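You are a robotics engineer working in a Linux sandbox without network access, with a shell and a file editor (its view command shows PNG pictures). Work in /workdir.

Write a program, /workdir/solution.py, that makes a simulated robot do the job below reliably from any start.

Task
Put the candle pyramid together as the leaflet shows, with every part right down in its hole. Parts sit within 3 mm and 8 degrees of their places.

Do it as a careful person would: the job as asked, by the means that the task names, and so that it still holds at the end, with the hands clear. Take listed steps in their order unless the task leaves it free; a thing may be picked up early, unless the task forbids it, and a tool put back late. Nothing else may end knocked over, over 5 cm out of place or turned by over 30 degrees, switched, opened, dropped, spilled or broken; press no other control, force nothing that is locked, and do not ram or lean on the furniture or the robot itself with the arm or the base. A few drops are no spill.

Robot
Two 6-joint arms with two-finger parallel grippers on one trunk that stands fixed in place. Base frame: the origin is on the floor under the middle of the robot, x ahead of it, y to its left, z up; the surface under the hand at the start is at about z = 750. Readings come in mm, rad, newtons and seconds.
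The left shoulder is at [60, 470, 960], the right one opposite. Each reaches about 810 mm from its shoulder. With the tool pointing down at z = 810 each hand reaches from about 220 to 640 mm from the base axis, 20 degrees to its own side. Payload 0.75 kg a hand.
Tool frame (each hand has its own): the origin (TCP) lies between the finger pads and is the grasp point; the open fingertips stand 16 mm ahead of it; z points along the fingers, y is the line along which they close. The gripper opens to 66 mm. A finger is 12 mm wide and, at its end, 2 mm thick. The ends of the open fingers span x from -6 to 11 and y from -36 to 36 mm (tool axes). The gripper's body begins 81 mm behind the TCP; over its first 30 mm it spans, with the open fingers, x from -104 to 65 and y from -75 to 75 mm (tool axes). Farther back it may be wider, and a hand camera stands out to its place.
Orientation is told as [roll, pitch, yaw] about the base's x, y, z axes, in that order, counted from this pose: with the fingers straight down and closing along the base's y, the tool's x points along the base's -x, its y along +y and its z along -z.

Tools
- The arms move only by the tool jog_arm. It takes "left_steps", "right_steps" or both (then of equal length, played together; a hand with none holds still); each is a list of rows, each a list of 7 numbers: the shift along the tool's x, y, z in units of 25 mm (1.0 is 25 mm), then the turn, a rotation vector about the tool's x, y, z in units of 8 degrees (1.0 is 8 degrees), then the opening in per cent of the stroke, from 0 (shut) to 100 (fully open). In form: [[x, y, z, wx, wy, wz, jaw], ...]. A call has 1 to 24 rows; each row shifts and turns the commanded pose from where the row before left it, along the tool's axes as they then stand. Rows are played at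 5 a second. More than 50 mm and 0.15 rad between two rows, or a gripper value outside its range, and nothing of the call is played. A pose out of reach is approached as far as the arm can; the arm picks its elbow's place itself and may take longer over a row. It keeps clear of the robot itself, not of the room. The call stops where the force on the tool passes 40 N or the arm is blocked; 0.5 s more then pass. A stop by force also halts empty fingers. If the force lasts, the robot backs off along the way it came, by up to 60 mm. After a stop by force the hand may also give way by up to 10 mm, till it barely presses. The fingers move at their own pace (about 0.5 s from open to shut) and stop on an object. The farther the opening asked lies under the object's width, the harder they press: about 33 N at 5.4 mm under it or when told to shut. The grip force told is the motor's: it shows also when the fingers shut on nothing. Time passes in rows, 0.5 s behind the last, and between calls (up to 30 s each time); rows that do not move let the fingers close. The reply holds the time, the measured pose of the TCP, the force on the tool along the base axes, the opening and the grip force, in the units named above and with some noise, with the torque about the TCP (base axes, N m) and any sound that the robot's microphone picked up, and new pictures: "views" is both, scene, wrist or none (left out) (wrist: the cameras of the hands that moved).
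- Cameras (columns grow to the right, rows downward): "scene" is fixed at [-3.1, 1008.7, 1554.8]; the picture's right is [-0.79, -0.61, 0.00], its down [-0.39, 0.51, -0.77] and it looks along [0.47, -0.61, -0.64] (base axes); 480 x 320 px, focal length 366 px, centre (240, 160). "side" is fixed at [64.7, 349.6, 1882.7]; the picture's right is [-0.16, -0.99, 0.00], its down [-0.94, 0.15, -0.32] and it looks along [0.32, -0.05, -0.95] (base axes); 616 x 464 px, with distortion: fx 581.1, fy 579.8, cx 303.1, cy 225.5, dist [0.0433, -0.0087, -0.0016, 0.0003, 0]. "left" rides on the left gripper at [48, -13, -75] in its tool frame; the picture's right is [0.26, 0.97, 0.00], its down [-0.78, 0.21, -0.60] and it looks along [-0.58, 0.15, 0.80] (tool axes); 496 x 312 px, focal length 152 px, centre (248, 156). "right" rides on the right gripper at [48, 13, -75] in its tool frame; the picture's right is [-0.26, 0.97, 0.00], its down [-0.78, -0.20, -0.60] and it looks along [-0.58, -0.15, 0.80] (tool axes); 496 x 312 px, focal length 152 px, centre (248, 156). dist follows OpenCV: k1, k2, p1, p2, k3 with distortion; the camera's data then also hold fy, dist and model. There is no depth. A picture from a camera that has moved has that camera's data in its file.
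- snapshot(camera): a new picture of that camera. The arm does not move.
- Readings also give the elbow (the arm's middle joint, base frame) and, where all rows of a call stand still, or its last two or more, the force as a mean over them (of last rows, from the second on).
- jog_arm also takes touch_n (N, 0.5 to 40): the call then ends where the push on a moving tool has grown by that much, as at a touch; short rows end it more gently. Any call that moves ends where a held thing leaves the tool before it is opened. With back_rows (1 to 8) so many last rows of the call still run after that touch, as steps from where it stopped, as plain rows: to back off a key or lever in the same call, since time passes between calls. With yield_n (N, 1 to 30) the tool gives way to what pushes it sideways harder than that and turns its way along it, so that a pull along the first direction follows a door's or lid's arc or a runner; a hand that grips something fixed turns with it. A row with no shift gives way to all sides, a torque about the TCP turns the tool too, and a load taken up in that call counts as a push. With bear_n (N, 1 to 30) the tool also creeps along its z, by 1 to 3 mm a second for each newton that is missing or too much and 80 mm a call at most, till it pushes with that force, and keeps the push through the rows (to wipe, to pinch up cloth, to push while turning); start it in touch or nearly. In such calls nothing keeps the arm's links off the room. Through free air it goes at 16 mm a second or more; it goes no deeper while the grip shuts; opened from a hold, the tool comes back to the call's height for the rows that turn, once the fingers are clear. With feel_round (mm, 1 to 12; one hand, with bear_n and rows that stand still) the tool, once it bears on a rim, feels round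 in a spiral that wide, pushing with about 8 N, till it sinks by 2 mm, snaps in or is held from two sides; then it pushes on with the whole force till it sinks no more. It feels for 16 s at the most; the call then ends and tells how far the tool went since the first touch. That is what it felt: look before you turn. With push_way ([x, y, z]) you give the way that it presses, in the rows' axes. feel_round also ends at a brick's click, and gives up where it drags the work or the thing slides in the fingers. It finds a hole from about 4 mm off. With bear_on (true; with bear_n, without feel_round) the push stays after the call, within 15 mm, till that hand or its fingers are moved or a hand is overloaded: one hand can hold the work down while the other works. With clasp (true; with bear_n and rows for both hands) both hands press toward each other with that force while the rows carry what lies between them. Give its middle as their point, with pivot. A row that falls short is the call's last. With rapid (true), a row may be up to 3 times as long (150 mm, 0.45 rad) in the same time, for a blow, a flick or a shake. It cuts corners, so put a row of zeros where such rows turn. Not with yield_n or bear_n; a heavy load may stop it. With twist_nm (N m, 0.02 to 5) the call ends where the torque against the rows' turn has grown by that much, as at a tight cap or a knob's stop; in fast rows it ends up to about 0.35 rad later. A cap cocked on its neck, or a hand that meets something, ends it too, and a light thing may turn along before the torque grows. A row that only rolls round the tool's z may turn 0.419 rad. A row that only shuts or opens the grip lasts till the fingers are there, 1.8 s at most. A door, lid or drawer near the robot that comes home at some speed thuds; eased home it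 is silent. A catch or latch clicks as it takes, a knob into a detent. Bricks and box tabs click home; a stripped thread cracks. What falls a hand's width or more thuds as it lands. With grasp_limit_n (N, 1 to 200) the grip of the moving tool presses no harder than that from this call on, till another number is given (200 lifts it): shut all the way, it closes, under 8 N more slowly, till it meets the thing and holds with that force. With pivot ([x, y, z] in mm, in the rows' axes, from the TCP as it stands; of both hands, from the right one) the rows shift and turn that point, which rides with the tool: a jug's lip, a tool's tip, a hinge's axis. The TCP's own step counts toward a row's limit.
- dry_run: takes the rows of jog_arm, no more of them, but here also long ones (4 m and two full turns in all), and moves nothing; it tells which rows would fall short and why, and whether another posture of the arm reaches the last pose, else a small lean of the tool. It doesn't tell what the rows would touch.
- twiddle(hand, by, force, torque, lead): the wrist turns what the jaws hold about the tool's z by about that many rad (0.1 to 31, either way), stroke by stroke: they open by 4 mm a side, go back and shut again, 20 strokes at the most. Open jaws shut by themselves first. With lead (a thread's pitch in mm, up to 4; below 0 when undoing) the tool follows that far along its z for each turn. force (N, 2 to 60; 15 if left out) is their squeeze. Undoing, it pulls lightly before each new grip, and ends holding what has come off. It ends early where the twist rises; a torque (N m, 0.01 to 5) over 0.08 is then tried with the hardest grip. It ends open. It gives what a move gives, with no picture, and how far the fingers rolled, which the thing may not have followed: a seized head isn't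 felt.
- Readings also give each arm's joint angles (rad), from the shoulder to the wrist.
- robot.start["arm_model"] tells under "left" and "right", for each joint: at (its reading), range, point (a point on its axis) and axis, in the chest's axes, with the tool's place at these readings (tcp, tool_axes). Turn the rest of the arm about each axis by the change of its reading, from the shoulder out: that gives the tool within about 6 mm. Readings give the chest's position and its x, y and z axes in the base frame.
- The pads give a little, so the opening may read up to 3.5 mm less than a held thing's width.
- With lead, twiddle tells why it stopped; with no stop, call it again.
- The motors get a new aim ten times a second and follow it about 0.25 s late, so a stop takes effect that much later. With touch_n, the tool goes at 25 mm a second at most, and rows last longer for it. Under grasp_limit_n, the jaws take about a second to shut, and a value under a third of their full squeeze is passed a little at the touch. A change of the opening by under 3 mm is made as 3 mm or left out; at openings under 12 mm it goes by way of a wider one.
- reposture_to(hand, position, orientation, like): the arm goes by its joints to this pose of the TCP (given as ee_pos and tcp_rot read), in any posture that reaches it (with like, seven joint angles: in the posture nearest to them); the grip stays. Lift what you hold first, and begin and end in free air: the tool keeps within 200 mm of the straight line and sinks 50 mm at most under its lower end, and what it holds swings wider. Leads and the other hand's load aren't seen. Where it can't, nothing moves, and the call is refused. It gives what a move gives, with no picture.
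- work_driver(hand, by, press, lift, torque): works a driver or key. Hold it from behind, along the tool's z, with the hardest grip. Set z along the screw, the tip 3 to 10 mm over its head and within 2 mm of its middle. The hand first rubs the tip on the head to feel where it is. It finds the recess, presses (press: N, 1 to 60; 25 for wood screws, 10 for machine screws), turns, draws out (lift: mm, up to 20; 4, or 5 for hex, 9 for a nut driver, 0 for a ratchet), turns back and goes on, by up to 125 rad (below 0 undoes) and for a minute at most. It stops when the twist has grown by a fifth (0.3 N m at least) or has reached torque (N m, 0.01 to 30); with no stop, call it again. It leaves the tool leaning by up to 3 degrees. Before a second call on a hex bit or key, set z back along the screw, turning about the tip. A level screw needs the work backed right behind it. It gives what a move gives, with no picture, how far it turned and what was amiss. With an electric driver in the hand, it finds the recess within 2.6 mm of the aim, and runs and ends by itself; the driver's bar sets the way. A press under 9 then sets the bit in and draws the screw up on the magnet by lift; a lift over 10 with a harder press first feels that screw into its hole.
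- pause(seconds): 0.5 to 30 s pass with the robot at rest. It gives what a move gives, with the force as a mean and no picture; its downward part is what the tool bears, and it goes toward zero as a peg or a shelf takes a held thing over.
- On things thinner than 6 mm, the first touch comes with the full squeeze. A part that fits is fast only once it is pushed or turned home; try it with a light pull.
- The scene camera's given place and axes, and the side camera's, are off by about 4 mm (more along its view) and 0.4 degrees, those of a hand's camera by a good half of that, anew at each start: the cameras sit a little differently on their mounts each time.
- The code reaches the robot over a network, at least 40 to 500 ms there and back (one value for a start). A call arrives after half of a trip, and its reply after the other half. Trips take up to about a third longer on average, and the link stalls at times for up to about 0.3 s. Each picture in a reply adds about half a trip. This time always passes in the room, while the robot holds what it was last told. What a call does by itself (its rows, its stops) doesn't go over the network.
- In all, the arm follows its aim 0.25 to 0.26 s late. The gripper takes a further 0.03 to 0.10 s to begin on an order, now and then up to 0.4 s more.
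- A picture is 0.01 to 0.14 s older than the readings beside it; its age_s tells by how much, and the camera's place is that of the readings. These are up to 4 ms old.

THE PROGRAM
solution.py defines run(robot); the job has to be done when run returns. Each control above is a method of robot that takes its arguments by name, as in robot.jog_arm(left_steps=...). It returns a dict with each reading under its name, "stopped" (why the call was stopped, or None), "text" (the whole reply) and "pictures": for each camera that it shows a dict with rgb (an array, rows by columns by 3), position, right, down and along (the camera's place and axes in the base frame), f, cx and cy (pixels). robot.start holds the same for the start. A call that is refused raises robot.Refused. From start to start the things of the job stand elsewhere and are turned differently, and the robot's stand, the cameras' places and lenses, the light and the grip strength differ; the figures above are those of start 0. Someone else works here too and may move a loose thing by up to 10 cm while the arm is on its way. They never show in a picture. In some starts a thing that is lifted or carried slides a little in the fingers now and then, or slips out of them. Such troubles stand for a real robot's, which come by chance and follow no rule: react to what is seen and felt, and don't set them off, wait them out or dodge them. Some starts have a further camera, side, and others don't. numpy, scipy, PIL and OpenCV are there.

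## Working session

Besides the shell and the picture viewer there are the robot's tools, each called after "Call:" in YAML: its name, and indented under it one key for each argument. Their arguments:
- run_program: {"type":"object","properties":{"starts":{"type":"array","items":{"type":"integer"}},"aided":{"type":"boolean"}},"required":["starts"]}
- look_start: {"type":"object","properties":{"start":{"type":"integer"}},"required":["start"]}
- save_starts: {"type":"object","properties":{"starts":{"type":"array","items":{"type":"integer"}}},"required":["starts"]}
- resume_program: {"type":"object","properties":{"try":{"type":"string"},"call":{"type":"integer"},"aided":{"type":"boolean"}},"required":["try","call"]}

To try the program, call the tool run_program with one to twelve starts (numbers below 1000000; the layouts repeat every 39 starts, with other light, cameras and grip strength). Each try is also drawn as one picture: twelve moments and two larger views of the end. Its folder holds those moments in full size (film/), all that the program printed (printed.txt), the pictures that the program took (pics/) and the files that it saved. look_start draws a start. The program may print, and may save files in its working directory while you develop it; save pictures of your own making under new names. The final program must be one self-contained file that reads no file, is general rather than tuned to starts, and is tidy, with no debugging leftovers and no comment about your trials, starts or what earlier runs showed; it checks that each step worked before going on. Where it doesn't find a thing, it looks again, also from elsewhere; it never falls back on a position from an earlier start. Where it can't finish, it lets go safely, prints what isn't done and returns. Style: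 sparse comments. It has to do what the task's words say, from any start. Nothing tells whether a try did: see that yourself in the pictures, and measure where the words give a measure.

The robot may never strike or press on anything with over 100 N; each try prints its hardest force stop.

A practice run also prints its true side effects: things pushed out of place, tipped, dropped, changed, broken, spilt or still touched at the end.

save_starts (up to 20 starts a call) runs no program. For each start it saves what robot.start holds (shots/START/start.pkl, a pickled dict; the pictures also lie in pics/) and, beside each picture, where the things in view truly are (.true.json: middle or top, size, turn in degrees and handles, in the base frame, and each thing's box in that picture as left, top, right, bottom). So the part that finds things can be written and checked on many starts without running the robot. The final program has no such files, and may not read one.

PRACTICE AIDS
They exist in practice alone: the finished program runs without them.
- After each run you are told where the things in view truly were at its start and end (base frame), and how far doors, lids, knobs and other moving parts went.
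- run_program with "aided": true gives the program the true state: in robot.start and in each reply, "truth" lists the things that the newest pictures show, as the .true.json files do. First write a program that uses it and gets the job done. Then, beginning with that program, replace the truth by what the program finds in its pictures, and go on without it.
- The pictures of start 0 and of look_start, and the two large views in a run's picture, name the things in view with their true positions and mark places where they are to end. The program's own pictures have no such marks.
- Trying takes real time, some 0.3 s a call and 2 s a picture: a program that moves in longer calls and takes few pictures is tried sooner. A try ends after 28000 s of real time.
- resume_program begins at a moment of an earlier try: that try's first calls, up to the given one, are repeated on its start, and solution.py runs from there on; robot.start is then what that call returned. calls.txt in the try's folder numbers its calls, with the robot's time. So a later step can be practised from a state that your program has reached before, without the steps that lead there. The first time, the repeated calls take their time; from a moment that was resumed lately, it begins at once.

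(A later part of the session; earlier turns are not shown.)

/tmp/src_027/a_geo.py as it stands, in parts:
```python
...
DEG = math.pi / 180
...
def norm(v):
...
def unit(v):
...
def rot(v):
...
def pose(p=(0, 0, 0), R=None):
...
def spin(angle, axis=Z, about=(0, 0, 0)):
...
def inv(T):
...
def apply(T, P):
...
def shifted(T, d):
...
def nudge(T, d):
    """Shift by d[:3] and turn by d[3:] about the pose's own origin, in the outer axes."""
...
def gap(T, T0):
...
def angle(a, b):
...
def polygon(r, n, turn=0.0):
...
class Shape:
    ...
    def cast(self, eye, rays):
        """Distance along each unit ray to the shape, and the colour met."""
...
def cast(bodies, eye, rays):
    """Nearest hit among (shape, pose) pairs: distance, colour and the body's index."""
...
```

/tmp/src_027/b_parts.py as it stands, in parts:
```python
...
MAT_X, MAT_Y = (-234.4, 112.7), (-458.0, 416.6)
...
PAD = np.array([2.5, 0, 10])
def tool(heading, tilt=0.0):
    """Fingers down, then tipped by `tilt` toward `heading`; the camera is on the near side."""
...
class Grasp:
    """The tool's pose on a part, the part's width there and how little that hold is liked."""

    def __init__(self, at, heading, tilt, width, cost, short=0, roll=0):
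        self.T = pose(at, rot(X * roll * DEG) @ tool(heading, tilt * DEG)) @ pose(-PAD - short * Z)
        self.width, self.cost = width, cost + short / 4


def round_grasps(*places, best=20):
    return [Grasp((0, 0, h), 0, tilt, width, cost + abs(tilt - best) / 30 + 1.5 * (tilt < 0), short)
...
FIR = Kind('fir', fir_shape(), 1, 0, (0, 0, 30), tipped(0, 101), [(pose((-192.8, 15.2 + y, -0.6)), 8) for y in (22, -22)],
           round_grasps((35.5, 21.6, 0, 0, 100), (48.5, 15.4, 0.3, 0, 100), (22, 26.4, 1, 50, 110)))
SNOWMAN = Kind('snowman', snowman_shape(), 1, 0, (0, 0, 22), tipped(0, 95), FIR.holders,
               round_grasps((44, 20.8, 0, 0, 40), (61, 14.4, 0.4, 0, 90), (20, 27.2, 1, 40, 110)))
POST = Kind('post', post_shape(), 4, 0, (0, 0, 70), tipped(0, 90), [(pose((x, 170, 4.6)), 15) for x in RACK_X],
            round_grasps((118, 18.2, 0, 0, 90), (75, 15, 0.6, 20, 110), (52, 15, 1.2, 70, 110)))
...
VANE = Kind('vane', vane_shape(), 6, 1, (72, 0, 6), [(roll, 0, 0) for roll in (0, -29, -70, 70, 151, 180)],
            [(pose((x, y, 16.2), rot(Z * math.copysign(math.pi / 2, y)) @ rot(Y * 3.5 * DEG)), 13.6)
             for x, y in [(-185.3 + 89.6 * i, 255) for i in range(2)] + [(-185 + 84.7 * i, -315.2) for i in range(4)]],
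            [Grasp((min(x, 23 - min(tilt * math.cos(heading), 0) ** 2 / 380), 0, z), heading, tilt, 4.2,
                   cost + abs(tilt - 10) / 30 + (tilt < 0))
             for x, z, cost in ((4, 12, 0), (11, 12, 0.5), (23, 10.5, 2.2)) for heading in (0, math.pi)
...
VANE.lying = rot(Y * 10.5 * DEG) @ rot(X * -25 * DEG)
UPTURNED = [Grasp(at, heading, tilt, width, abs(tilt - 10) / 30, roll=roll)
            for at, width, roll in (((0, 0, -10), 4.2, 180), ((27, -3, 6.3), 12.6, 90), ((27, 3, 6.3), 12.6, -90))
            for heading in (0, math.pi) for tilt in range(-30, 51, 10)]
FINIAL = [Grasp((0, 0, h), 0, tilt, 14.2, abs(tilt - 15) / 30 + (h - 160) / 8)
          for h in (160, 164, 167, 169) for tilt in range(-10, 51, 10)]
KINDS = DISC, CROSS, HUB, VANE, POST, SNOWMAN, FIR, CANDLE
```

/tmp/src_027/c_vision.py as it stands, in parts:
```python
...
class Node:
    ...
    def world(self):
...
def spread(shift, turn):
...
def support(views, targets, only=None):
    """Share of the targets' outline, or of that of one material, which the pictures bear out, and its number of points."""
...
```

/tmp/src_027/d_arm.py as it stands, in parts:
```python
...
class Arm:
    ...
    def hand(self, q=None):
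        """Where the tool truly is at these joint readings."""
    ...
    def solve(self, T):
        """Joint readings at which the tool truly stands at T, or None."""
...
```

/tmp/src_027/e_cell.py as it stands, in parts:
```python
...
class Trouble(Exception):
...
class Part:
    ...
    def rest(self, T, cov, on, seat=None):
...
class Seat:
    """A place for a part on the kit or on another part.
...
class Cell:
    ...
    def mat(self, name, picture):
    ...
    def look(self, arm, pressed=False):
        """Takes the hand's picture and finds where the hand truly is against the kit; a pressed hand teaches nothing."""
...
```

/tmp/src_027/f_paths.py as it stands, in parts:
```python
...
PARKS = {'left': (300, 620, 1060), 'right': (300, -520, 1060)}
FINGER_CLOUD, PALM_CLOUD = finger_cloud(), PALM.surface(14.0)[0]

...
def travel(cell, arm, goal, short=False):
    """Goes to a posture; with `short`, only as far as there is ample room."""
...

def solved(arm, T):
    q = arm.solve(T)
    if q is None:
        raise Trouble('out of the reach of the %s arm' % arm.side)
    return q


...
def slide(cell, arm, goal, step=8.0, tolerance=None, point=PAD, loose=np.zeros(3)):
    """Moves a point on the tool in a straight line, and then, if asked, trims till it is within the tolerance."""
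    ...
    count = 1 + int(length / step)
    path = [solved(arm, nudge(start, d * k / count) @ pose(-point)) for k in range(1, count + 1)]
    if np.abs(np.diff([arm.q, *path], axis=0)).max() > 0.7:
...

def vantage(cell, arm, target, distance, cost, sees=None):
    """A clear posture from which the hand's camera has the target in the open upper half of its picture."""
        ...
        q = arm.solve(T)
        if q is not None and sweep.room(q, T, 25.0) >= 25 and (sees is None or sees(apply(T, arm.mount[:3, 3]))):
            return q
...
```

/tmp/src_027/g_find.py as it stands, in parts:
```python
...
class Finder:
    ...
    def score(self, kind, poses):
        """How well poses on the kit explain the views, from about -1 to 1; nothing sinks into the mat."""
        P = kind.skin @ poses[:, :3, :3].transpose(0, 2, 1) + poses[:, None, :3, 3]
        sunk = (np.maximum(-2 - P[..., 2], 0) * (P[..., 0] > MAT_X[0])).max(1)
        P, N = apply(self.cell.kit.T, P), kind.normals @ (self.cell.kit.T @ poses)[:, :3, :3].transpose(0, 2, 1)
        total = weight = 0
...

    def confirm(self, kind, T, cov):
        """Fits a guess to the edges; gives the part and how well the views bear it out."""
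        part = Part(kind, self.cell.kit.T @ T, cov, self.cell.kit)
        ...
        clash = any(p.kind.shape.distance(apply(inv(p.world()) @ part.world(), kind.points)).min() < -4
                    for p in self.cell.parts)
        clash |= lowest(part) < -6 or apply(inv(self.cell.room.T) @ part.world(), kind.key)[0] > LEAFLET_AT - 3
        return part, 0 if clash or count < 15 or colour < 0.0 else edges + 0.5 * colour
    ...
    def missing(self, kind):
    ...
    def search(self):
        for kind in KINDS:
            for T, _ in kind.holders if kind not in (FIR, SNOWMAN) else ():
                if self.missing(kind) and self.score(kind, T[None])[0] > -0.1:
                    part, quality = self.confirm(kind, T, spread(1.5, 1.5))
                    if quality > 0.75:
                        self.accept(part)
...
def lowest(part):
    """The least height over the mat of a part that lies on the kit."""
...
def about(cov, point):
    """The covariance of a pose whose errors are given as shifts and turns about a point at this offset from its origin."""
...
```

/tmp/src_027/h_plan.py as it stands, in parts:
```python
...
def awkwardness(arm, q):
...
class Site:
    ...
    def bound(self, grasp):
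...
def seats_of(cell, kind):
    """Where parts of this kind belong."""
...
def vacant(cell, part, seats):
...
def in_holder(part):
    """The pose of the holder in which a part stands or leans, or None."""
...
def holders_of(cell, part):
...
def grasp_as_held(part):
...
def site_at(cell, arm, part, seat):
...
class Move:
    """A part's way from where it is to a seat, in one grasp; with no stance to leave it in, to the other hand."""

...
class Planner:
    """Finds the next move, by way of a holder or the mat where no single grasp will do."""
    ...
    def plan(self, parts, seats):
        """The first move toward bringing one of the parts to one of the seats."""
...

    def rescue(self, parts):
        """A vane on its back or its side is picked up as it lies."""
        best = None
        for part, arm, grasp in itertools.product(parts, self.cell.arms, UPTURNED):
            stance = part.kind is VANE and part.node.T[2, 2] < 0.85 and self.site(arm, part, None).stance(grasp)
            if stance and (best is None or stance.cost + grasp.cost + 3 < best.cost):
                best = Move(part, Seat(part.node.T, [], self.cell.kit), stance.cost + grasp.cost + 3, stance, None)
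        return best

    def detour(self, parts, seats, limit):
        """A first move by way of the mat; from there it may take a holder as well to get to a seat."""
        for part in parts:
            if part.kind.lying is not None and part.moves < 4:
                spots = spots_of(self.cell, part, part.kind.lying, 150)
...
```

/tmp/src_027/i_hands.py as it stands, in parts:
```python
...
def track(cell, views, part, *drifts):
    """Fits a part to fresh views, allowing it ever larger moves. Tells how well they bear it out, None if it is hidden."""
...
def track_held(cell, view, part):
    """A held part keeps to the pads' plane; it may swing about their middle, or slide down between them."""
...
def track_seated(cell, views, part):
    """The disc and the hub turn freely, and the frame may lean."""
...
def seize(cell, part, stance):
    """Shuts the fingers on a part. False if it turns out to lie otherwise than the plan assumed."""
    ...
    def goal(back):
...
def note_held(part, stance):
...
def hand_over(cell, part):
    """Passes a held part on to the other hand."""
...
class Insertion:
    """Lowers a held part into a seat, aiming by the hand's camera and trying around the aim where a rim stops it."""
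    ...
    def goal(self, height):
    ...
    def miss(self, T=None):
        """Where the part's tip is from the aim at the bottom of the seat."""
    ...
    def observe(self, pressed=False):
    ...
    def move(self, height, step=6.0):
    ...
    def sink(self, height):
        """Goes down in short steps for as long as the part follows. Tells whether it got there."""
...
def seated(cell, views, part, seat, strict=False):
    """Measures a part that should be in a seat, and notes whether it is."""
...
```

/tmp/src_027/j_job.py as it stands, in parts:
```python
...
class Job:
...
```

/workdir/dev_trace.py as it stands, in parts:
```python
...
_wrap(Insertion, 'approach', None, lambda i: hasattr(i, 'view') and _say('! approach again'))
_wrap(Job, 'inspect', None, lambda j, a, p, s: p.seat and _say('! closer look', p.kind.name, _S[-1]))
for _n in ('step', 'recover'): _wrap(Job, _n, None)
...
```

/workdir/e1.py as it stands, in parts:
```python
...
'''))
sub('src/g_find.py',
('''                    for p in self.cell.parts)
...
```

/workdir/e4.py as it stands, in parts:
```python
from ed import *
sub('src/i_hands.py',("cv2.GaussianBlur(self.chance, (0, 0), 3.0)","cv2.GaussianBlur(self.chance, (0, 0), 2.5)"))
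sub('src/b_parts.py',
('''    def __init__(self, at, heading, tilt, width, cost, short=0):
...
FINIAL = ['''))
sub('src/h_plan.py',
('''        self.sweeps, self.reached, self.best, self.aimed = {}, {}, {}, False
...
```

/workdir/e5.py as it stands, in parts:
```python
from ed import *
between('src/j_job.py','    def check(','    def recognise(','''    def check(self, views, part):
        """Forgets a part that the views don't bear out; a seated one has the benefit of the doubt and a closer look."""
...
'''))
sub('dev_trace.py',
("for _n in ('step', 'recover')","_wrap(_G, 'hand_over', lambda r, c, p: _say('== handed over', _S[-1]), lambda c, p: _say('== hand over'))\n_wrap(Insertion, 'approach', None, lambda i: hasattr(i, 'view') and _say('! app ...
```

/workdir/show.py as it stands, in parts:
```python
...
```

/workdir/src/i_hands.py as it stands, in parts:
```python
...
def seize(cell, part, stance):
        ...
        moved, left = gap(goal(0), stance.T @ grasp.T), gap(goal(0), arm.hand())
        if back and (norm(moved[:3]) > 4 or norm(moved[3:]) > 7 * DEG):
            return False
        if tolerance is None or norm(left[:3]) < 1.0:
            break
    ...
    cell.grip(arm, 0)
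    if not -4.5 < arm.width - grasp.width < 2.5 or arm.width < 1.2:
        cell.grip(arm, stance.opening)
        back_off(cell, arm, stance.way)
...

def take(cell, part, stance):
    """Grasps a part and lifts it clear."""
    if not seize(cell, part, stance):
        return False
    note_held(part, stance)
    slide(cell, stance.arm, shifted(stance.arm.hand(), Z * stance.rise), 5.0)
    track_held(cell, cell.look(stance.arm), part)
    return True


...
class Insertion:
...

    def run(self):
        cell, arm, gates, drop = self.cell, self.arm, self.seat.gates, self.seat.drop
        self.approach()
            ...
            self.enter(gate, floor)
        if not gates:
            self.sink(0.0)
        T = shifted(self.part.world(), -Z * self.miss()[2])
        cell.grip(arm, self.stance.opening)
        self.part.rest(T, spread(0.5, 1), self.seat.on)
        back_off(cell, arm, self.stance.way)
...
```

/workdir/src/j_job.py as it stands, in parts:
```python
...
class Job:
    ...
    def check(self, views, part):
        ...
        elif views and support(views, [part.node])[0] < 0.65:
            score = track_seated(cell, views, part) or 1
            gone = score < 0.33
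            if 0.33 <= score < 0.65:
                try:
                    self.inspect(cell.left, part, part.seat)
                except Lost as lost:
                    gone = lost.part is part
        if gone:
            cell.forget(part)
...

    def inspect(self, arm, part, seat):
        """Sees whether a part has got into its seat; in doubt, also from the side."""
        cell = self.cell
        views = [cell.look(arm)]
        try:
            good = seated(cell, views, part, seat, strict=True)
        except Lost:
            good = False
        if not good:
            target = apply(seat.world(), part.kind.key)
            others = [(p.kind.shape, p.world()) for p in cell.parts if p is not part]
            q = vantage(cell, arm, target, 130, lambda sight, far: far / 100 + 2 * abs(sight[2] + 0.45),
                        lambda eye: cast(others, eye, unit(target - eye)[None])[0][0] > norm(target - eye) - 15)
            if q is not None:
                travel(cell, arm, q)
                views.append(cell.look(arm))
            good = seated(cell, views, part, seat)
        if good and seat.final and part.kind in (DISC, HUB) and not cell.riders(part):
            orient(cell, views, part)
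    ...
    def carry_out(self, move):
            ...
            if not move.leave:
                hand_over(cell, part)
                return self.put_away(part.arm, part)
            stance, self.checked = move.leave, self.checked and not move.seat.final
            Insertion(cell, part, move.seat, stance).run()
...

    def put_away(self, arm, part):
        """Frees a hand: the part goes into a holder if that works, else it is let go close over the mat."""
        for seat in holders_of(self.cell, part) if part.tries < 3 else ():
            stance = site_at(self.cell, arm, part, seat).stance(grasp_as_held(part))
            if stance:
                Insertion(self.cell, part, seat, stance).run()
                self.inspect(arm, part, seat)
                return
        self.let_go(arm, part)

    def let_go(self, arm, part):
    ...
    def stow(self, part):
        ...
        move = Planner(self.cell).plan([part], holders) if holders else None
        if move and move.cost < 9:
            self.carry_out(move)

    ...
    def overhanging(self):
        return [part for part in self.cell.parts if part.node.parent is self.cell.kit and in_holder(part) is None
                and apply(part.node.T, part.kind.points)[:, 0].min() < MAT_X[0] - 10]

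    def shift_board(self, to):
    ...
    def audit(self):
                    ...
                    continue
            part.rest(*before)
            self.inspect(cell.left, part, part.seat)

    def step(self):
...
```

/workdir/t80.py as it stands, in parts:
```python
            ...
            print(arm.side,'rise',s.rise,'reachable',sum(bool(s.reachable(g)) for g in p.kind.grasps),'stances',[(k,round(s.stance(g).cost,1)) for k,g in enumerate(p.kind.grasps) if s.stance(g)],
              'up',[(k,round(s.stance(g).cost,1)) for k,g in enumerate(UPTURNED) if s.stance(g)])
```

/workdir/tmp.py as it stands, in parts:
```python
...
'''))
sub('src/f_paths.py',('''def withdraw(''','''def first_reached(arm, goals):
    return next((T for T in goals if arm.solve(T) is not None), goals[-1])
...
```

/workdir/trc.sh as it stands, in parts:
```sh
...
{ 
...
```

```bash
cd /workdir && cat > e6.py <<'E'
from ed import *
# finder
sub('src/g_find.py',
("        sunk = (np.maximum(-2 - P[..., 2], 0) * (P[..., 0] > MAT_X[0])).max(1)\n",
 "        sunk = (np.maximum(-2 - P[..., 2], 0) * (P[..., 0] > MAT_X[0]) * (P[..., 0] < MAT_X[1])).max(1)\n"),
("    def confirm(self, kind, T, cov):\n", "    def confirm(self, kind, T, cov, in_seat=False):\n"),
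("                    for p in self.cell.parts)\n        clash |=", "                    for p in self.cell.parts if not (in_seat and p.seat))\n        clash |="),
("""            for T, _ in kind.holders if kind not in (FIR, SNOWMAN) else ():
                if self.missing(kind) and self.score(kind, T[None])[0] > -0.1:
                    part, quality = self.confirm(kind, T, spread(1.5, 1.5))
""","""            places = [(T, False) for T, _ in kind.holders if kind not in (FIR, SNOWMAN)]
            places += [(inv(self.cell.kit.T) @ seat.world(), True)
                       for seat in vacant(self.cell, None, seats_of(self.cell, kind))]
            for T, in_seat in places:
                if self.missing(kind) and self.score(kind, T[None])[0] > -0.1:
                    part, quality = self.confirm(kind, T, spread(1.5, 1.5), in_seat)
"""))
# reach
sub('src/f_paths.py',
("""def solved(arm, T):
    q = arm.solve(T)
    if q is None:
        raise Trouble('out of the reach of the %s arm' % arm.side)
    return q
""","""def solved(arm, T, point=None):
    \"\"\"The posture for a pose; given a point on the tool, it may lean a little about that where the arm is at its limit.\"\"\"
    q = arm.solve(T)
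    for by in () if point is None else np.radians([1, 2, 4, 7, 11]):
        if q is None:
            leaning = (arm.solve(spin(by, axis, apply(T, point)) @ T) for axis in LEANS)
            q = min((q for q in leaning if q is not None), key=lambda q: awkwardness(arm, q), default=None)
    if q is None:
        raise Trouble('out of the reach of the %s arm' % arm.side)
    return q
"""),
("    path = [solved(arm, nudge(start, d * k / count) @ pose(-point)) for k in range(1, count + 1)]",
 "    path = [solved(arm, nudge(start, d * k / count) @ pose(-point), point) for k in range(1, count + 1)]"),
("FINGER_CLOUD, PALM_CLOUD =", "LEANS = [Z, -Z, *np.c_[polygon(1, 8), np.zeros(8)]]\nFINGER_CLOUD, PALM_CLOUD ="),
("(sees is None or sees(apply(T, arm.mount[:3, 3])))", "(suits is None or suits(T @ arm.mount))"),
("cost, sees=None):", "cost, suits=None):"))
# grasps
sub('src/b_parts.py',
("""    \"\"\"The tool's pose on a part, the part's width there and how little that hold is liked.\"\"\"

    def __init__(self, at, heading, tilt, width, cost, short=0, roll=0):
        self.T = pose(at, rot(X * roll * DEG) @ tool(heading, tilt * DEG)) @ pose(-PAD - short * Z)
        self.width, self.cost = width, cost + short / 4
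""","""    \"\"\"The tool's pose on a part, the part's width there and how little that hold is liked.

    `askew` is the angle by which the pads are off the faces that they close on.\"\"\"

    def __init__(self, at, heading, tilt, width, cost, short=0, roll=0, askew=0):
        self.T = pose(at, rot(X * (roll + askew) * DEG) @ tool(heading, tilt * DEG)) @ pose(-PAD - short * Z)
        self.width, self.askew, self.cost = width, askew * DEG, cost + short / 4 + abs(askew) / 12
"""))
between('src/b_parts.py','UPTURNED =','FINIAL =',"""PICKUPS = [Grasp(at, heading, tilt, width, cost + abs(tilt - 10) / 30, roll=roll, askew=askew)
           for at, width, roll, cost in (
               ((8, 0, 9), 4.2, 0, 0), ((25, 0, 8), 4.2, 0, 0), ((0, 0, -10), 4.2, 180, 0), ((25, 0, 4.6), 4.2, 180, 0.5),
               ((27, -3, 6.3), 12.6, 90, 0.5), ((27, 3, 6.3), 12.6, -90, 0.5),
               ((78, -8.7, 1.5), 2.8, 119, 1), ((78, 8.7, 11.1), 2.8, -61, 1))
           for heading in (0, math.pi) for tilt in range(-30, 61, 10) for askew in (0, -15, 15, -30, 30)]
""")
between('src/h_plan.py','    def rescue(','    def detour(','''    def rescue(self, parts):
        """A fallen vane that suits no ordinary grasp is picked up in whatever way it offers."""
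        best = None
        for part, arm in itertools.product(parts, self.cell.arms):
            site, extra = self.site(arm, part, None), 3 if part.node.T[2, 2] < 0.85 else 10
            for grasp in PICKUPS if part.kind is VANE and in_holder(part) is None else ():
                if site.bound(grasp) + grasp.cost + extra < (best.cost if best else math.inf):
                    stance = site.stance(grasp)
                    if stance and (best is None or stance.cost + grasp.cost + extra < best.cost):
                        best = Move(part, Seat(part.node.T, [], self.cell.kit), stance.cost + grasp.cost + extra, stance, None)
        return best

''')
sub('src/h_plan.py',("with no stance to leave it in, to the other hand.","with no stance to leave it in, into a hand."))
sub('src/i_hands.py',
("""        if back and (norm(moved[:3]) > 4 or norm(moved[3:]) > 7 * DEG):
            return False
""","""        if back and (norm(moved[:3]) > 4 or norm(moved[3:]) > 7 * DEG or arm.solve(shifted(goal(0), Z * stance.rise)) is None):
            return False
"""),
("    if not -4.5 < arm.width - grasp.width < 2.5 or arm.width < 1.2:\n",
 "    if not (-4.5 < arm.width - grasp.width < 2.5 or grasp.askew and arm.width < 16) or arm.width < 1.2:\n"),
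("""def take(cell, part, stance):
    \"\"\"Grasps a part and lifts it clear.\"\"\"
    if not seize(cell, part, stance):
        return False
    note_held(part, stance)
    slide(cell, stance.arm, shifted(stance.arm.hand(), Z * stance.rise), 5.0)
    track_held(cell, cell.look(stance.arm), part)
    return True
""","""def find_roll(cell, view, part, grasp):
    \"\"\"A vane that is caught askew rolls flat between the pads, or part of the way.\"\"\"
    start, found = part.node.T, []
    for share in (1, 0.75, 0.5, 0.25, 0):
        part.node.T = start @ spin(share * grasp.askew, X, apply(grasp.T, PAD))
        part.cov = about(spread(1.5, 4), PAD - part.node.T[:3, 3])
        found.append((track(cell, [view], part, spread(0.1, 0.1), spread(1, 4)) or 0, share, part.node.T, part.cov))
    part.node.T, part.cov = max(found)[2:]


def take(cell, part, stance):
    \"\"\"Grasps a part and lifts it clear.\"\"\"
    if not seize(cell, part, stance):
        return False
    note_held(part, stance)
    slide(cell, stance.arm, shifted(stance.arm.hand(), Z * stance.rise), 5.0, point=part.node.T[:3, 3])
    view = cell.look(stance.arm)
    if stance.grasp.askew:
        find_roll(cell, view, part, stance.grasp)
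    track_held(cell, view, part)
    return True
"""),
("""    def run(self):
        cell, arm, gates, drop""","""    def square(self):
        \"\"\"Stands the part upright in its hole, so that it doesn't rock when it is let go.\"\"\"
        for _ in range(3):
            self.offset = np.r_[self.observe(True)[:2] + self.offset[:2], 0] * 0.6
            if angle(self.part.node.world()[:3, 2], self.seat.world()[:3, 2]) < 0.35 * DEG:
                return
            error = gap(self.arm.hand(), self.arm.node.T) * (0.7, 0.7, 0, 0, 0, 0)
            slide(self.cell, self.arm, nudge(self.goal(self.miss()[2]), error), 3.0, 0.4)

    def run(self):
        cell, arm, gates, drop"""),
("""        if not gates:
            self.sink(0.0)
""","""        if not gates:
            self.sink(0.0)
        if self.part.kind is POST and self.seat.final:
            self.square()
"""))
sub('src/j_job.py',
("""            score = track_seated(cell, views, part) or 1
            gone = score < 0.33
            if 0.33 <= score < 0.65:
                try:
                    self.inspect(cell.left, part, part.seat)
                except Lost as lost:
                    gone = lost.part is part
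""","""            score = track_seated(cell, views, part) or 1
            try:
                gone = score < 0.55 and not self.verify(part) and score < 0.33
            except Lost as lost:
                gone = lost.part is part
"""),
("""    def inspect(self, arm, part, seat):
""","""    def closer_look(self, arm, part, seat):
        \"\"\"A sure view of a seat from the side, with the base in it; none if that can't be had.\"\"\"
        cell, target = self.cell, apply(seat.world(), part.kind.key)
        others = [(p.kind.shape, p.world()) for p in cell.parts if p is not part]

        def suits(camera):
            eye, (u, v, depth) = camera[:3, 3], apply(inv(camera) @ cell.base.world(), (0, 0, 0))
            in_view = abs(u) < 1.3 * depth and -0.85 * depth < v < 0.3 * depth
            return in_view and cast(others, eye, unit(target - eye)[None])[0][0] > norm(target - eye) - 15

        for slope in (0.45, 0.8):
            q = vantage(cell, arm, target, 130, lambda sight, far: far / 100 + 2 * abs(sight[2] + slope), suits)
            if q is not None:
                travel(cell, arm, q)
                view = cell.look(arm)
                if view.sure:
                    return [view]
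        return []

    def verify(self, part):
        \"\"\"Measures a seated part anew from close by. False if it can't be seen, and then it counts as before.\"\"\"
        views = self.closer_look(self.cell.left, part, part.seat)
        if support(views, [part.node])[1] < 20:
            return False
        seated(self.cell, views, part, part.seat)
        return True

    def inspect(self, arm, part, seat):
"""),
("""        views = [cell.look(arm)]
        try:
            good = seated(cell, views, part, seat, strict=True)
        except Lost:
            good = False
        if not good:
            target = apply(seat.world(), part.kind.key)
            others = [(p.kind.shape, p.world()) for p in cell.parts if p is not part]
            q = vantage(cell, arm, target, 130, lambda sight, far: far / 100 + 2 * abs(sight[2] + 0.45),
                        lambda eye: cast(others, eye, unit(target - eye)[None])[0][0] > norm(target - eye) - 15)
            if q is not None:
                travel(cell, arm, q)
                views.append(cell.look(arm))
            good = seated(cell, views, part, seat)
""","""        views, good = [cell.look(arm)], False
        with contextlib.suppress(Lost):
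            good = seated(cell, views, part, seat, strict=True)
        if not good:
            views = [view for view in views + self.closer_look(arm, part, seat) if view.sure] or views
            good = seated(cell, views, part, seat)
"""),
("""                hand_over(cell, part)
                return self.put_away(part.arm, part)
""","""                if not self.holder_for(part, 4.0):
                    hand_over(cell, part)
                return self.put_away(part.arm, part)
"""),
("""    def put_away(self, arm, part):
        \"\"\"Frees a hand: the part goes into a holder if that works, else it is let go close over the mat.\"\"\"
        for seat in holders_of(self.cell, part) if part.tries < 3 else ():
            stance = site_at(self.cell, arm, part, seat).stance(grasp_as_held(part))
            if stance:
                Insertion(self.cell, part, seat, stance).run()
                self.inspect(arm, part, seat)
                return
        self.let_go(arm, part)
""","""    def holder_for(self, part, limit=math.inf):
        \"\"\"The handiest holder that takes a part as it hangs in the hand, with the stance there; or None.\"\"\"
        found = [(seat, site_at(self.cell, part.arm, part, seat).stance(grasp_as_held(part)))
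                 for seat in holders_of(self.cell, part)]
        return min((f for f in found if f[1] and f[1].cost < limit), key=lambda f: f[1].cost, default=None)

    def put_away(self, arm, part):
        \"\"\"Frees a hand: the part goes into a holder if that works, else it is let go close over the mat.\"\"\"
        found = part.tries < 3 and self.holder_for(part)
        if not found:
            return self.let_go(arm, part)
        Insertion(self.cell, part, *found).run()
        self.inspect(arm, part, found[0])
"""),
("        if move and move.cost < 9:\n            self.carry_out(move)", "        if move and (move.cost < 9 or not move.leave):\n            self.carry_out(move)"),
("""        return [part for part in self.cell.parts if part.node.parent is self.cell.kit and in_holder(part) is None
                and apply(part.node.T, part.kind.points)[:, 0].min() < MAT_X[0] - 10]
""","""        return [part for part in self.cell.parts if part.node.parent is self.cell.kit and in_holder(part) is None
                and np.abs(apply(part.node.T, part.kind.points)[:, 0] - np.mean(MAT_X)).max() > np.ptp(MAT_X) / 2 + 10]
"""),
("""            part.rest(*before)
            self.inspect(cell.left, part, part.seat)
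""","""            part.rest(*before)
            self.verify(part)
"""))
sub('dev_trace.py',("_wrap(Job, 'inspect', None, lambda j, a, p, s: p.seat and _say('! closer look', p.kind.name, _S[-1]))",
"_wrap(Job, 'verify', lambda r, j, p: r or _say('! not verified'), lambda j, p: _say('! closer look', p.kind.name, _S[-1]))\n_wrap(Insertion, 'square', None, lambda i: _say(' square'))\n_wrap(_G, 'find_roll', lambda r, c, v, p, g: _say(' rolled', g.askew / DEG, [s or 0 for s in np.array(_S[-5:], float) * 100]))"))
sub('t80.py',('UPTURNED','PICKUPS'))
E
python e6.py && grep -n "^def polygon" -A3 src/a_geo.py && cat > t89.py <<'E'
from dev import *
run,n=sys.argv[1],int(sys.argv[2])
j=state(run,n); c=j.cell
for p in c.parts:
    if not p.seat:
        print(p.kind.name,p.node.T[:3,3],p.node.T[:3,:3].round(2).tolist(),'lowest',lowest(p))
        t=time.time(); m=Planner(c).rescue([p])
        if m:
            g=m.take.grasp; print('rescue',m.cost,m.take.arm.side,apply(g.T,PAD),g.width,g.askew/DEG,m.take.T[:3,:3]@g.T[:3,2],m.take.cost,m.take.opening)
        print(time.time()-t)
E
python t89.py 027_start99 1307; cat t77.py | head -30
```

```text
97:def polygon(r, n, turn=0.0):
98-    return [(r * math.cos(a), r * math.sin(a)) for a in np.arange(n) * 2 * math.pi / n + turn]
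99-
100-
vane [-147.54 -303.3    10.05] [[-0.46, 0.56, 0.69], [-0.89, -0.26, -0.38], [-0.03, -0.79, 0.61]] lowest -0.9691034376926737
rescue 6.245567028137541 right [8. 0. 9.] 4.2 14.999999999999998 [-0.42  0.47 -0.78] 1.9955670281375406 17.2
2.8281404972076416
exec(open('dev.py').read())
run=sys.argv[1]; first=next(int(l.split()[0]) for l in open('runs/%s/trace.txt'%run) if '== survey' in l)
if len(sys.argv)>3:
    exec(open('/tmp/src_026/c_vision.py').read().split('RNG =')[0])
f=open('runs/%s/rec.pkl'%run,'rb'); j=state(run,first,True); c=j.cell; views=[]; allp=list(c.parts)
for n in range(first+1):
    name,k,o=pickle.load(f)
    if name=='snapshot' and n>5:
        jj,v=view_at(run,n,dec(o)['pictures']); views.append(v); tr=o['truth']
        for b in v.bodies:
            if b.shape is KIT: b.T=c.kit.T
kinds=eval(sys.argv[2])
for seed in range(3):
    RNG=np.random.default_rng(seed)
    c.parts=[p for p in allp if not (p.kind in kinds and in_holder(p) is None)]; n0=len(c.parts); t=time.time()
    F=Finder(c,views); F.search()
    print(seed,[(p.kind.name,apply(p.world(),p.kind.shape.middle).round().tolist(),round(angle(p.node.T[:3,2],Z)/DEG),round(math.atan2(*p.world()[1::-1,2])/DEG),round(support(nearest_views(views,p,4),[p.node])[0],2)) for p in c.parts[n0:]],'%.0fs'%(time.time()-t))
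print([(p.kind.name,round(F.score(p.kind,p.node.T[None])[0],2)) for p in allp if p.kind in kinds and in_holder(p) is None])
```

```bash
cd /workdir && cat >> t77.py <<'E'
for p in c.parts[n0:]:
    print(p.kind.name,p.node.T[:3,3],p.node.T[:3,:3].round(2).tolist(),'lowest',lowest(p),'overhanging',p in j.overhanging())
    m=Planner(c).plan([p],holders_of(c,p))
    if m:
        g=m.take.grasp; print('plan',m.cost,m.leave,m.take.arm.side,apply(g.T,PAD),g.width,g.askew/DEG,m.take.T[:3,:3]@g.T[:3,2],m.take.cost,m.take.opening)
    for to in SHIFTS:
        b=c.kit.T; c.kit.T=shifted(b,to); m=Planner(c).rescue([p]); c.kit.T=b
        print(to,m and (m.cost,m.take.arm.side,apply(m.take.grasp.T,PAD),m.take.grasp.askew/DEG))
E
python t77.py 027_start85 "[VANE]"; grep -E "drag" runs/027_start85/trace.txt
```

```text
0 [('vane', [306.0, 444.0, 768.0], 29, 9, np.float64(0.95)), ('vane', [624.0, -32.0, 774.0], 2, -68, np.float64(0.91))] 5s
1 [('vane', [306.0, 444.0, 768.0], 29, 9, np.float64(0.95)), ('vane', [624.0, -32.0, 774.0], 2, -66, np.float64(0.9))] 5s
2 [('vane', [306.0, 444.0, 768.0], 29, 9, np.float64(0.95)), ('vane', [624.0, -32.0, 774.0], 2, -60, np.float64(0.89))] 5s
[('vane', np.float64(-0.0)), ('vane', np.float64(-0.0))]
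vane [-237.65  196.95    5.  ] [[0.32, 0.82, 0.47], [-0.94, 0.32, 0.08], [-0.09, -0.47, 0.88]] lowest -0.12548451271243444 overhanging True
plan 14.641628545174331 None left [8. 0. 9.] 4.2 29.999999999999996 [ 0.11 -0.24 -0.97] 1.1416285451743322 24.2
[-0.  0.  0.] (np.float64(14.641628545174331), 'left', array([8., 0., 9.]), 29.999999999999996)
[-30.   0.   0.] (np.float64(14.773073704833259), 'left', array([8., 0., 9.]), 29.999999999999996)
[-49.03 -41.14   0.  ] None
[-64.   0.   0.] None
[-52.43  36.71   0.  ] None
[-90.63 -42.26   0.  ] None
[-100.    0.    0.] None
[-90.63  42.26   0.  ] None
vane [ 119.72 -366.81    3.57] [[-0.42, -0.91, 0.02], [0.9, -0.42, -0.03], [0.04, 0.0, 1.0]] lowest 1.9964830084067404 overhanging True
[-0.  0.  0.] None
[-30.   0.   0.] (np.float64(16.37601177661194), 'right', array([8., 0., 9.]), -29.999999999999996)
[-49.03 -41.14   0.  ] (np.float64(14.89244901231768), 'right', array([8., 0., 9.]), -14.999999999999998)
[-64.   0.   0.] (np.float64(15.660091314285173), 'right', array([8., 0., 9.]), -29.999999999999996)
[-52.43  36.71   0.  ] (np.float64(16.451112431434098), 'right', array([8., 0., 9.]), -29.999999999999996)
[-90.63 -42.26   0.  ] (np.float64(13.616991564389693), 'right', array([8., 0., 9.]), -14.999999999999998)
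[-100.    0.    0.] (np.float64(14.141511352439963), 'right', array([8., 0., 9.]), -14.999999999999998)
[-90.63  42.26   0.  ] (np.float64(15.736939327998128), 'right', array([8., 0., 9.]), -29.999999999999996)
```

```bash
cd /workdir && grep -l "resume\|arm_model" *.py src/*.py; . ./trc.sh; grep -E "== take vane|-- leave" runs/027_start85/trace.txt | tail -22 | cut -c1-130; ls runs/033_start93 runs/028_start81; for d in runs/0*; do if grep -qs "resum" $d/calls.txt $d/printed.txt; then echo $d; fi; done | head; python - <<'E'
import pickle
f=open('/workdir/runs/027_start85/rec.pkl','rb'); o=pickle.load(f)[2]; print(o.keys())
E
```

```text
dev_arm.py
dev_k.py
solution.py
t7.py
src/d_arm.py
232 -- leave final [47,-48,5] tool 20 c 0
294 -- leave final [47,48,5] tool 20 c 0
324 -- leave final [-49,-48,5] tool 20 c 0
356 -- leave final [-48,48,5] tool 20 c 0
402 -- leave final [-1,0,129] tool 0 c 0.2
446 -- leave final [83,1,22] tool 5 c 1.3
485 -- leave final [-1,-83,22] tool 10 c 0.5
522 -- leave final [-2,84,21] tool 20 c 0.3
572 -- leave final [-85,0,21] tool 60 c 0.7
628 -- leave final [-2,1,39] tool 30 c 1
690 == take vane l [-185,-315,18] tilt 4 g [4,12] 10 tool 6 c 0.1 t 1026 wall 1664 140 base [-2.4,1]
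716 -- leave final [11,-16,184] tool 10 c 1
739 == take vane l [-96,255,16] tilt 4 g [4,12] 0 tool 4 c 0.4 t 1092 wall 1785 146 base [-2.8,0.9]
756 -- leave final [5,22,183] tool 0 c 0.7
776 == take vane l [-238,197,5] tilt 29 g [4,12] 0 tool 29 c 1.5 t 1143 wall 1898 153 base [-2.9,0.9]
791 -- leave final [-26,-2,183] tool 0 c 0.6
809 == take vane l [-100,-316,16] tilt 4 g [4,12] 20 tool 16 c 1.3 t 1195 wall 2003 159 base [-2.3,0.7]
839 -- leave final [20,4,183] tool 20 c 1.8
857 == take vane r [-15,-316,16] tilt 3 g [4,12] 20 tool 23 c 1.6 t 1259 wall 2132 162 base [-2.5,0.8]
883 -- leave relay [-185,-315,16] tool 20 c 0.7
900 == take vane l [-185,-315,14] tilt 2 g [4,12] 10 tool 8 c 1.4 t 1317 wall 2250 166 base [-2.1,0.7]
935 -- leave final [-11,-20,183] tool 10 c 1.2
runs/028_start81:
calls.txt
film
film.png
pics
printed.txt
solution.py

runs/033_start93:
calls.txt
film
film.png
pics
printed.txt
solution.py
dict_keys(['stopped', 'text', 'time', 'left_ee_pos', 'left_tcp_rot', 'left_force', 'left_moment', 'left_gripper_width', 'left_finger_force', 'left_joint angles', 'left_elbow', 'right_ee_pos', 'right_tcp_rot', 'right_force', 'right_moment', 'right_gripper_width', 'right_finger_force', 'right_joint angles', 'right_elbow', 'chest position', 'chest axes', 'truth', 'pictures', 'arm_model'])
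```

```bash
cd /workdir && python - <<'E'
from ed import *
sub('src/b_parts.py',("""               ((8, 0, 9), 4.2, 0, 0), ((25, 0, 8), 4.2, 0, 0), ((0, 0, -10), 4.2, 180, 0), ((25, 0, 4.6), 4.2, 180, 0.5),
               ((27, -3, 6.3), 12.6, 90, 0.5), ((27, 3, 6.3), 12.6, -90, 0.5),
               ((78, -8.7, 1.5), 2.8, 119, 1), ((78, 8.7, 11.1), 2.8, -61, 1))""",
"""               ((4, 0, 12), 4.2, 0, 0), ((23, 0, 10.5), 4.2, 0, 0.3), ((0, 0, -10), 4.2, 180, 0),
               ((25, 0, 3), 4.2, 180, 0.5), ((27, -3, 6.3), 12.6, 90, 0.5), ((27, 3, 6.3), 12.6, -90, 0.5),
               ((78, -8.7, 1.5), 2.8, 119, 1), ((78, 8.7, 11.1), 2.8, -61, 1))"""))
E
cat > mkresume.py <<'E'
import sys,pickle,base64,zlib,os
run,call=sys.argv[1],int(sys.argv[2])
f=open('runs/%s/states.pkl'%run,'rb'); last=None
while 1:
    try: n,st,b=pickle.load(f)
    except EOFError: break
    if n>call: break
    if st: last=n,b
open('dev_resume.py','w').write('''

def run(robot):
    import io, base64, zlib
    class U(_pk.Unpickler):
        def persistent_load(s, p):
            return {'class': lambda: _G[p[1]], 'kind': lambda: next(k for k in KINDS if k.name == p[1]), 'shape': lambda: _shapes()[p[1]], 'none': lambda: None}[p[0]]()
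    job = U(io.BytesIO(zlib.decompress(base64.b64decode(%r)))).load()
    robot = _Rec(robot); _ROBOT[0] = job.cell.robot = robot; _JOB[0] = job
    for arm in job.cell.arms:
        arm.robot, arm.reply = robot, robot.start
    %s
    job.work()
    job.finish()
'''%(base64.b64encode(zlib.compress(last[1])).decode(),sys.argv[3] if len(sys.argv)>3 else 'pass'))
os.system('sh build.sh dev_trace.py dev_log.py dev_resume.py')
print('resume at',last[0],len(last[1]))
E
python t89.py 027_start99 1307; python mkresume.py 027_start99 1307; python -c "exec(open('solution.py').read())"; sed -n '1305,1310p' runs/027_start99/calls.txt | cut -c1-150
```

```text
vane [-147.54 -303.3    10.05] [[-0.46, 0.56, 0.69], [-0.89, -0.26, -0.38], [-0.03, -0.79, 0.61]] lowest -0.9691034376926737
rescue 5.489684777345774 right [ 4.  0. 12.] 4.2 14.999999999999998 [-0.42  0.47 -0.78] 1.2396847773457735 17.2
1.7179772853851318
resume at 1307 41087
1305 2404.3 s snapshot
1306 2405.8 s snapshot
1307 2406.5 s snapshot
1308 2418.9 s snapshot
1309 2419.5 s snapshot
1310 2421.9 s snapshot
```

```bash
cd /workdir && . ./trc.sh; trc 027_start90 660 960 | cut -c1-3000
```

```text
661 o [-0.8,-0.1,16.9] t 0.4; 664 o [0.1,0.7,17] t 0.6; 673 o [-0.5,0.6,16.4] t 0.6; 675 P [-0.3,0.6,9.6] t 0.7; 
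677 sunk [0.1,-0.8,0.6]
680 seated candle [-0.4,0,0] t 0.6
680 == take candle l [74,-245,0] tilt 1 g [0,59] 60 tool 61 c 1.5 t 1059 wall 1658 231 base [-0.1,-0.7]
706 taken w 12.6 [0.5,-0.3,-1.5,0.5,-0.3,-0.8]
706 -- leave final [-84,-1,22] tool 60 c 0.7
713 o [-0.5,0.3,28.2] t 0.2; 715 o [-0.5,0.6,17.6] t 0.6; 723 o [-0.2,-0.6,17.7] t 0.9; 725 P [1.8,-1.1,14.8] t 0.6; 736 o [-0.3,0.6,16] t 0.7 off [-0.7,0.4]; 745 o [-0.5,0.8,16.5] t 0.9 off [-0.7,0.4]; 754 o [-0.6,1,15.8] t 0.7 off [-0.7,0.4]; 763 o [0.2,-0.3,16.4] t 1.1 off [-0.7,0.4]; 765 P [1.1,-0.8,14.7] t 0.4 off [-0.7,0.4]; 775 o [-1.6,-1.5,16.7] t 2.7 off [-1.2,0.9]; 784 o [-0.5,-0.1,16.2] t 0.8 off [-1.2,0.9]; 786 P [0.5,-1,15] t 0.5 off [-1.2,0.9]; 796 o [-1.9,-2.6,15.9] t 3.4 off [-0.4,1.7]; 801 o [0.5,0.4,16.3] t 0.8 off [-0.4,1.7]; 808 o [0.2,0.7,15.6] t 0.8 off [-0.4,1.7]; 816 o [0.1,0.2,15.6] t 0.8 off [-0.4,1.7]; 818 P [1.8,0,15.6] t 1.5 off [-0.4,1.7]; 828 o [-0.3,0.3,15.4] t 0.6 off [-1.2,1]; 830 P [0.2,-2.3,15.9] t 2.8 off [-1.2,1]; 
833 ! approach again
839 o [-0.3,1.3,27.5] t 0.4 off [-0.8,2.1]; 849 o [0.1,0.6,16.5] t 0.6 off [-0.8,2.1]; 853 o [0,0.5,16.5] t 0.6 off [-0.8,2.1]; 855 P [2.3,0.8,16.2] t 0.6 off [-0.8,2.1]; 865 o [0.3,-0.3,15.9] t 1.1 off [-1.2,1.3]; 867 P [0.5,-3.7,16.6] t 3.1 off [-1.2,1.3]; 878 o [-0.2,0.1,16.8] t 0.6 off [-0.9,2.1]; 880 P [1.5,-0.8,16.8] t 0.9 off [-0.9,2.1]; 887 o [0.1,0.2,16.5] t 1 off [-1.8,1.7]; 889 P [1.6,-0.9,16.1] t 0.2 off [-1.8,1.7]; 894 o [0.2,0,15.7] t 0.8 off [-0.6,0.7]; 896 P [1.4,-1.1,15.6] t 1.3 off [-0.6,0.7]; 900 o [-1.1,-5.8,12.1] t 5.7 off [-2.7,1.4]; 
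902 ! approach again
908 o [-0.8,1,28.1] t 0.4 off [-2.7,1.4]; 916 o [0.3,-0.4,15.6] t 0.8 off [-2.7,1.4]; 918 P [0.6,-0.1,12.3] t 0.3 off [-2.7,1.4]; 922 o [-0.2,0.4,15.3] t 0.7 off [-2.2,0.7]; 924 P [0,0.3,11.9] t 0.7 off [-2.2,0.7]; 934 o [-0.6,0.6,15.2] t 0.9 off [-1.8,-0.4]; 936 o [-0.4,0.4,15.3] t 0.8 off [-1.8,-0.4]; 938 o [-0.3,0.4,15.3] t 0.8 off [-1.8,-0.4]; 940 P [-0.2,0.8,11.6] t 0.8 off [-1.8,-0.4]; 951 o [-0.2,-0.1,15.9] t 0.6 off [-0.3,-1.4]; 953 P [0.1,0.2,11.8] t 1.2 off [-0.3,-1.4]; 
954 ! TROUBLE the candle does not go in in run>enter
958 ! put_away
958 ! let_go
```

```bash
cd /workdir && python show.py 027_start90 "725,818,880,924" 1.5 2>&1 | tail -3; cat t82.py; python t82.py 027_start90 712 728
```

```text
from dev import *
run,a,b=sys.argv[1],int(sys.argv[2]),int(sys.argv[3]); side=sys.argv[4] if len(sys.argv)>4 else 'left'
f=open('runs/%s/rec.pkl'%run,'rb')
for n in range(b+1):
    name,k,o=pickle.load(f)
    if n>=a and isinstance(o,dict) and side+'_ee_pos' in o:
        t=o['text']; i=t.find('sound'); 
        print(n,name,len(k.get(side+'_steps',[])),'t%.1f'%o['time'],np.array(o[side+'_ee_pos']),'F',np.array(o[side+'_force']),'M',np.array(o[side+'_moment']),'w',o[side+'_gripper_width'],o[side+'_finger_force'],o.get('stopped'),[l for l in t.split('\n') if 'sound' in l or 'hear' in l or 'thud' in l])
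712 jog_arm 12 t1114.1 [430.5 290.5 871.6] F [-0.2  0.3 -0.3] M [0.02 0.   0.  ] w 12.6 25.7 None []
714 jog_arm 5 t1116.2 [431.6 289.2 861. ] F [-0.3  1.1 -0.7] M [ 0.01  0.   -0.02] w 12.6 25.3 None []
716 jog_arm 3 t1118.0 [431.6 289.1 861.1] F [-0.1 -0.1 -0.8] M [ 0.05 -0.01 -0.04] w 12.6 26.9 None []
717 jog_arm 3 t1119.2 [432.3 288.4 860.6] F [ 0.7 -1.   0.3] M [0.04 0.02 0.05] w 12.6 25.9 None []
718 jog_arm 3 t1120.5 [432.6 288.5 861.1] F [-0.3 -0.3 -0.9] M [-0.03  0.06  0.  ] w 12.6 25.6 None []
719 jog_arm 3 t1121.8 [432.7 288.4 861. ] F [-0.1 -1.2 -1.6] M [ 0.01  0.01 -0.03] w 12.6 26.4 None []
720 jog_arm 3 t1123.1 [432.2 288.5 860.7] F [-0.2 -0.4 -0.3] M [-0.03  0.01  0.03] w 12.6 25.5 None []
721 jog_arm 3 t1124.4 [432.2 288.5 860.8] F [ 0.4 -0.6 -0.8] M [-0.04 -0.01  0.03] w 12.6 26.5 None []
722 jog_arm 3 t1125.7 [432.2 288.6 860.9] F [ 0.4 -0.7 -0.6] M [-0.01  0.   -0.02] w 12.6 25.9 None []
724 jog_arm 5 t1127.8 [432.4 289.3 857.4] F [-2.2  0.5  5.3] M [ 0.   -0.06  0.  ] w 12.6 25.9 None []
726 jog_arm 3 t1129.5 [432.9 289.6 861.8] F [ 0.5 -0.7 -1.2] M [ 0.03  0.01 -0.02] w 12.6 25.9 None []
727 jog_arm 3 t1130.9 [431.  291.2 860.2] F [1.1 0.5 0.3] M [0.05 0.04 0.  ] w 12.6 25.6 None []
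728 jog_arm 3 t1132.2 [431.2 289.5 859. ] F [ 1.  -0.9 -0.4] M [0.03 0.01 0.  ] w 12.6 26.2 None []
```

View /workdir/v/m.png

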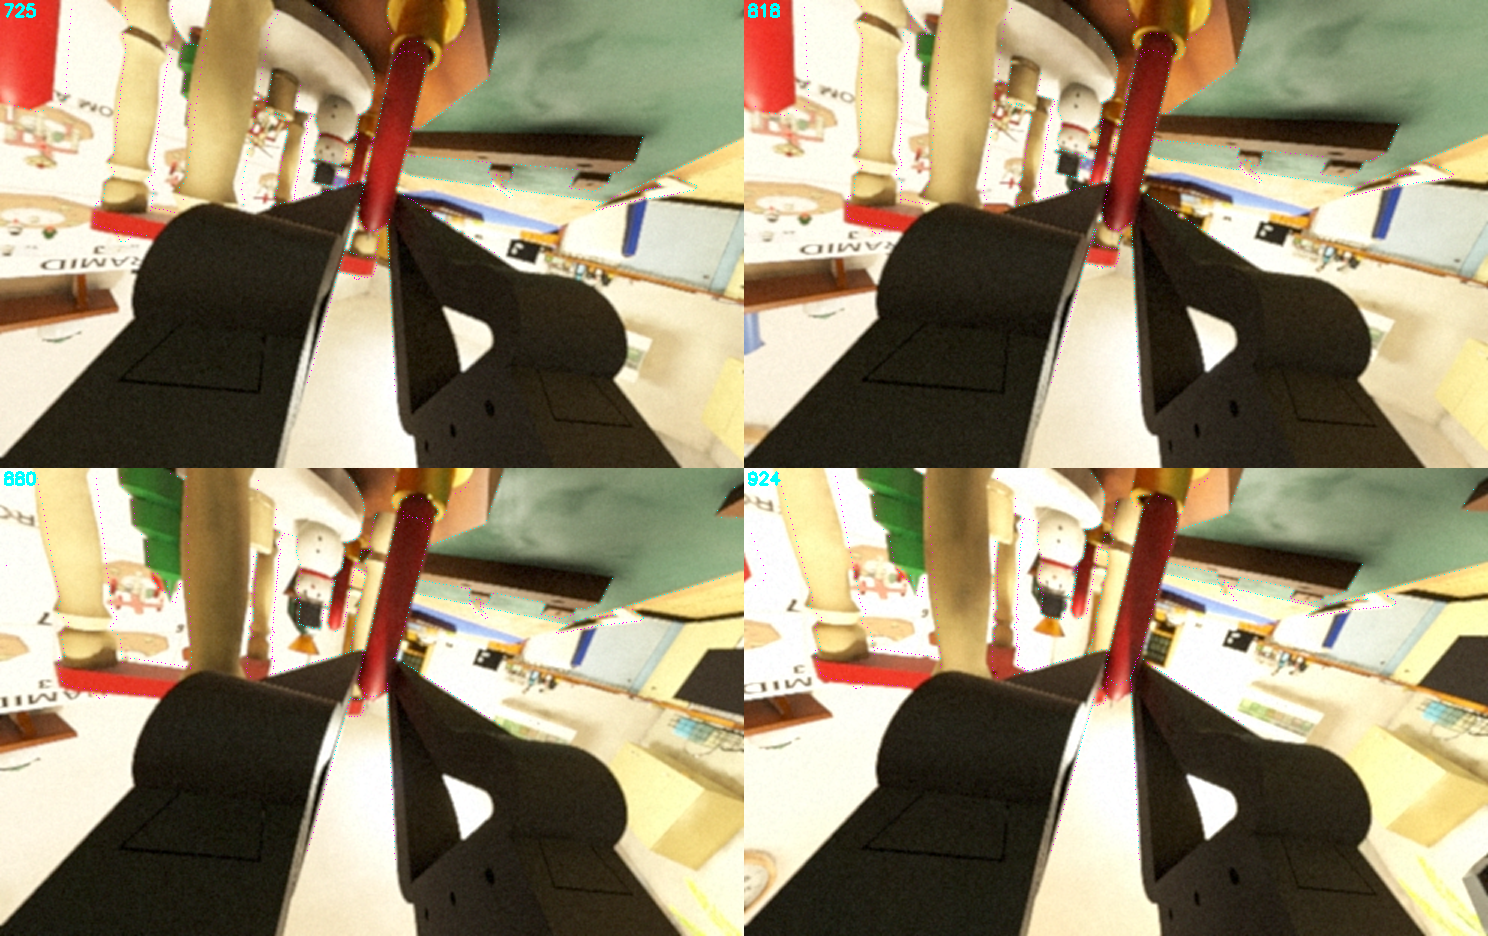

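```bash
cd /workdir && python show.py 027_start90 "706,713,723,725,828,908" 5 "(235,0,335,90)" 2>&1 | tail -3; cat t87.py; cat t60.py | head -30
```

```text
from dev import *
run=sys.argv[1]
for n in map(int,sys.argv[2].split(',')):
    j=state(run,n+1); c=j.cell; p=next((p for p in c.parts if p.arm),None); arm=p.arm if p else c.left
    hub=next((q for q in c.parts if q.kind is HUB and q.seat),None)
    H,cov=arm.belief()
    print(n,'hand-fk',gap(arm.hand(),arm.fk(arm.q))*[1,1,1,57,57,57],'sd',np.sqrt(np.diag(cov)[:3]),'held',p and p.node.T[:3,3],'hub',hub and hub.world()[:3,3],hub and apply(hub.world(),(0,0,146)))
exec(open('dev.py').read())
run=sys.argv[1]; a,b=int(sys.argv[2]),int(sys.argv[3])
f=open('runs/%s/rec.pkl'%run,'rb')
import io
S={}
g=open('runs/%s/states.pkl'%run,'rb')
while 1:
    try: n,st,bb=pickle.load(g)
    except EOFError: break
    if a<=n<=b and not st: S[n]=bb
for n in range(b+1):
    name,k,o=pickle.load(f)
    if n>=a and name=='snapshot' and n in S:
        j=_U(io.BytesIO(S[n])).load(); c=j.cell
        held=[p for p in c.parts if p.arm]
        if not held: continue
        p=held[0]; T=p.node.world()
        P=apply(T,p.kind.points); mid=(P.min(0)+P.max(0))/2
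        tr=[t for t in o['truth'] if p.kind.name in str(t.get('name',''))]
        pass
        if tr:
            t=min(tr,key=lambda t:norm(np.array(t['centre'])-mid))
            print(n,'true',t['centre'],t['yaw'],t.get('tilt'),t['foot_top_z'],'est',apply(T,p.kind.shape.middle),'z',P[:,2].min().round(1),P[:,2].max().round(1),'yaw %.1f'%(math.atan2(T[1,0],T[0,0])/DEG),'pitch %.1f'%(-math.asin(T[2,0])/DEG), 'inhand',gap(p.node.T,globals().setdefault('T0',p.node.T))*(1,1,1,57,57,57))
```

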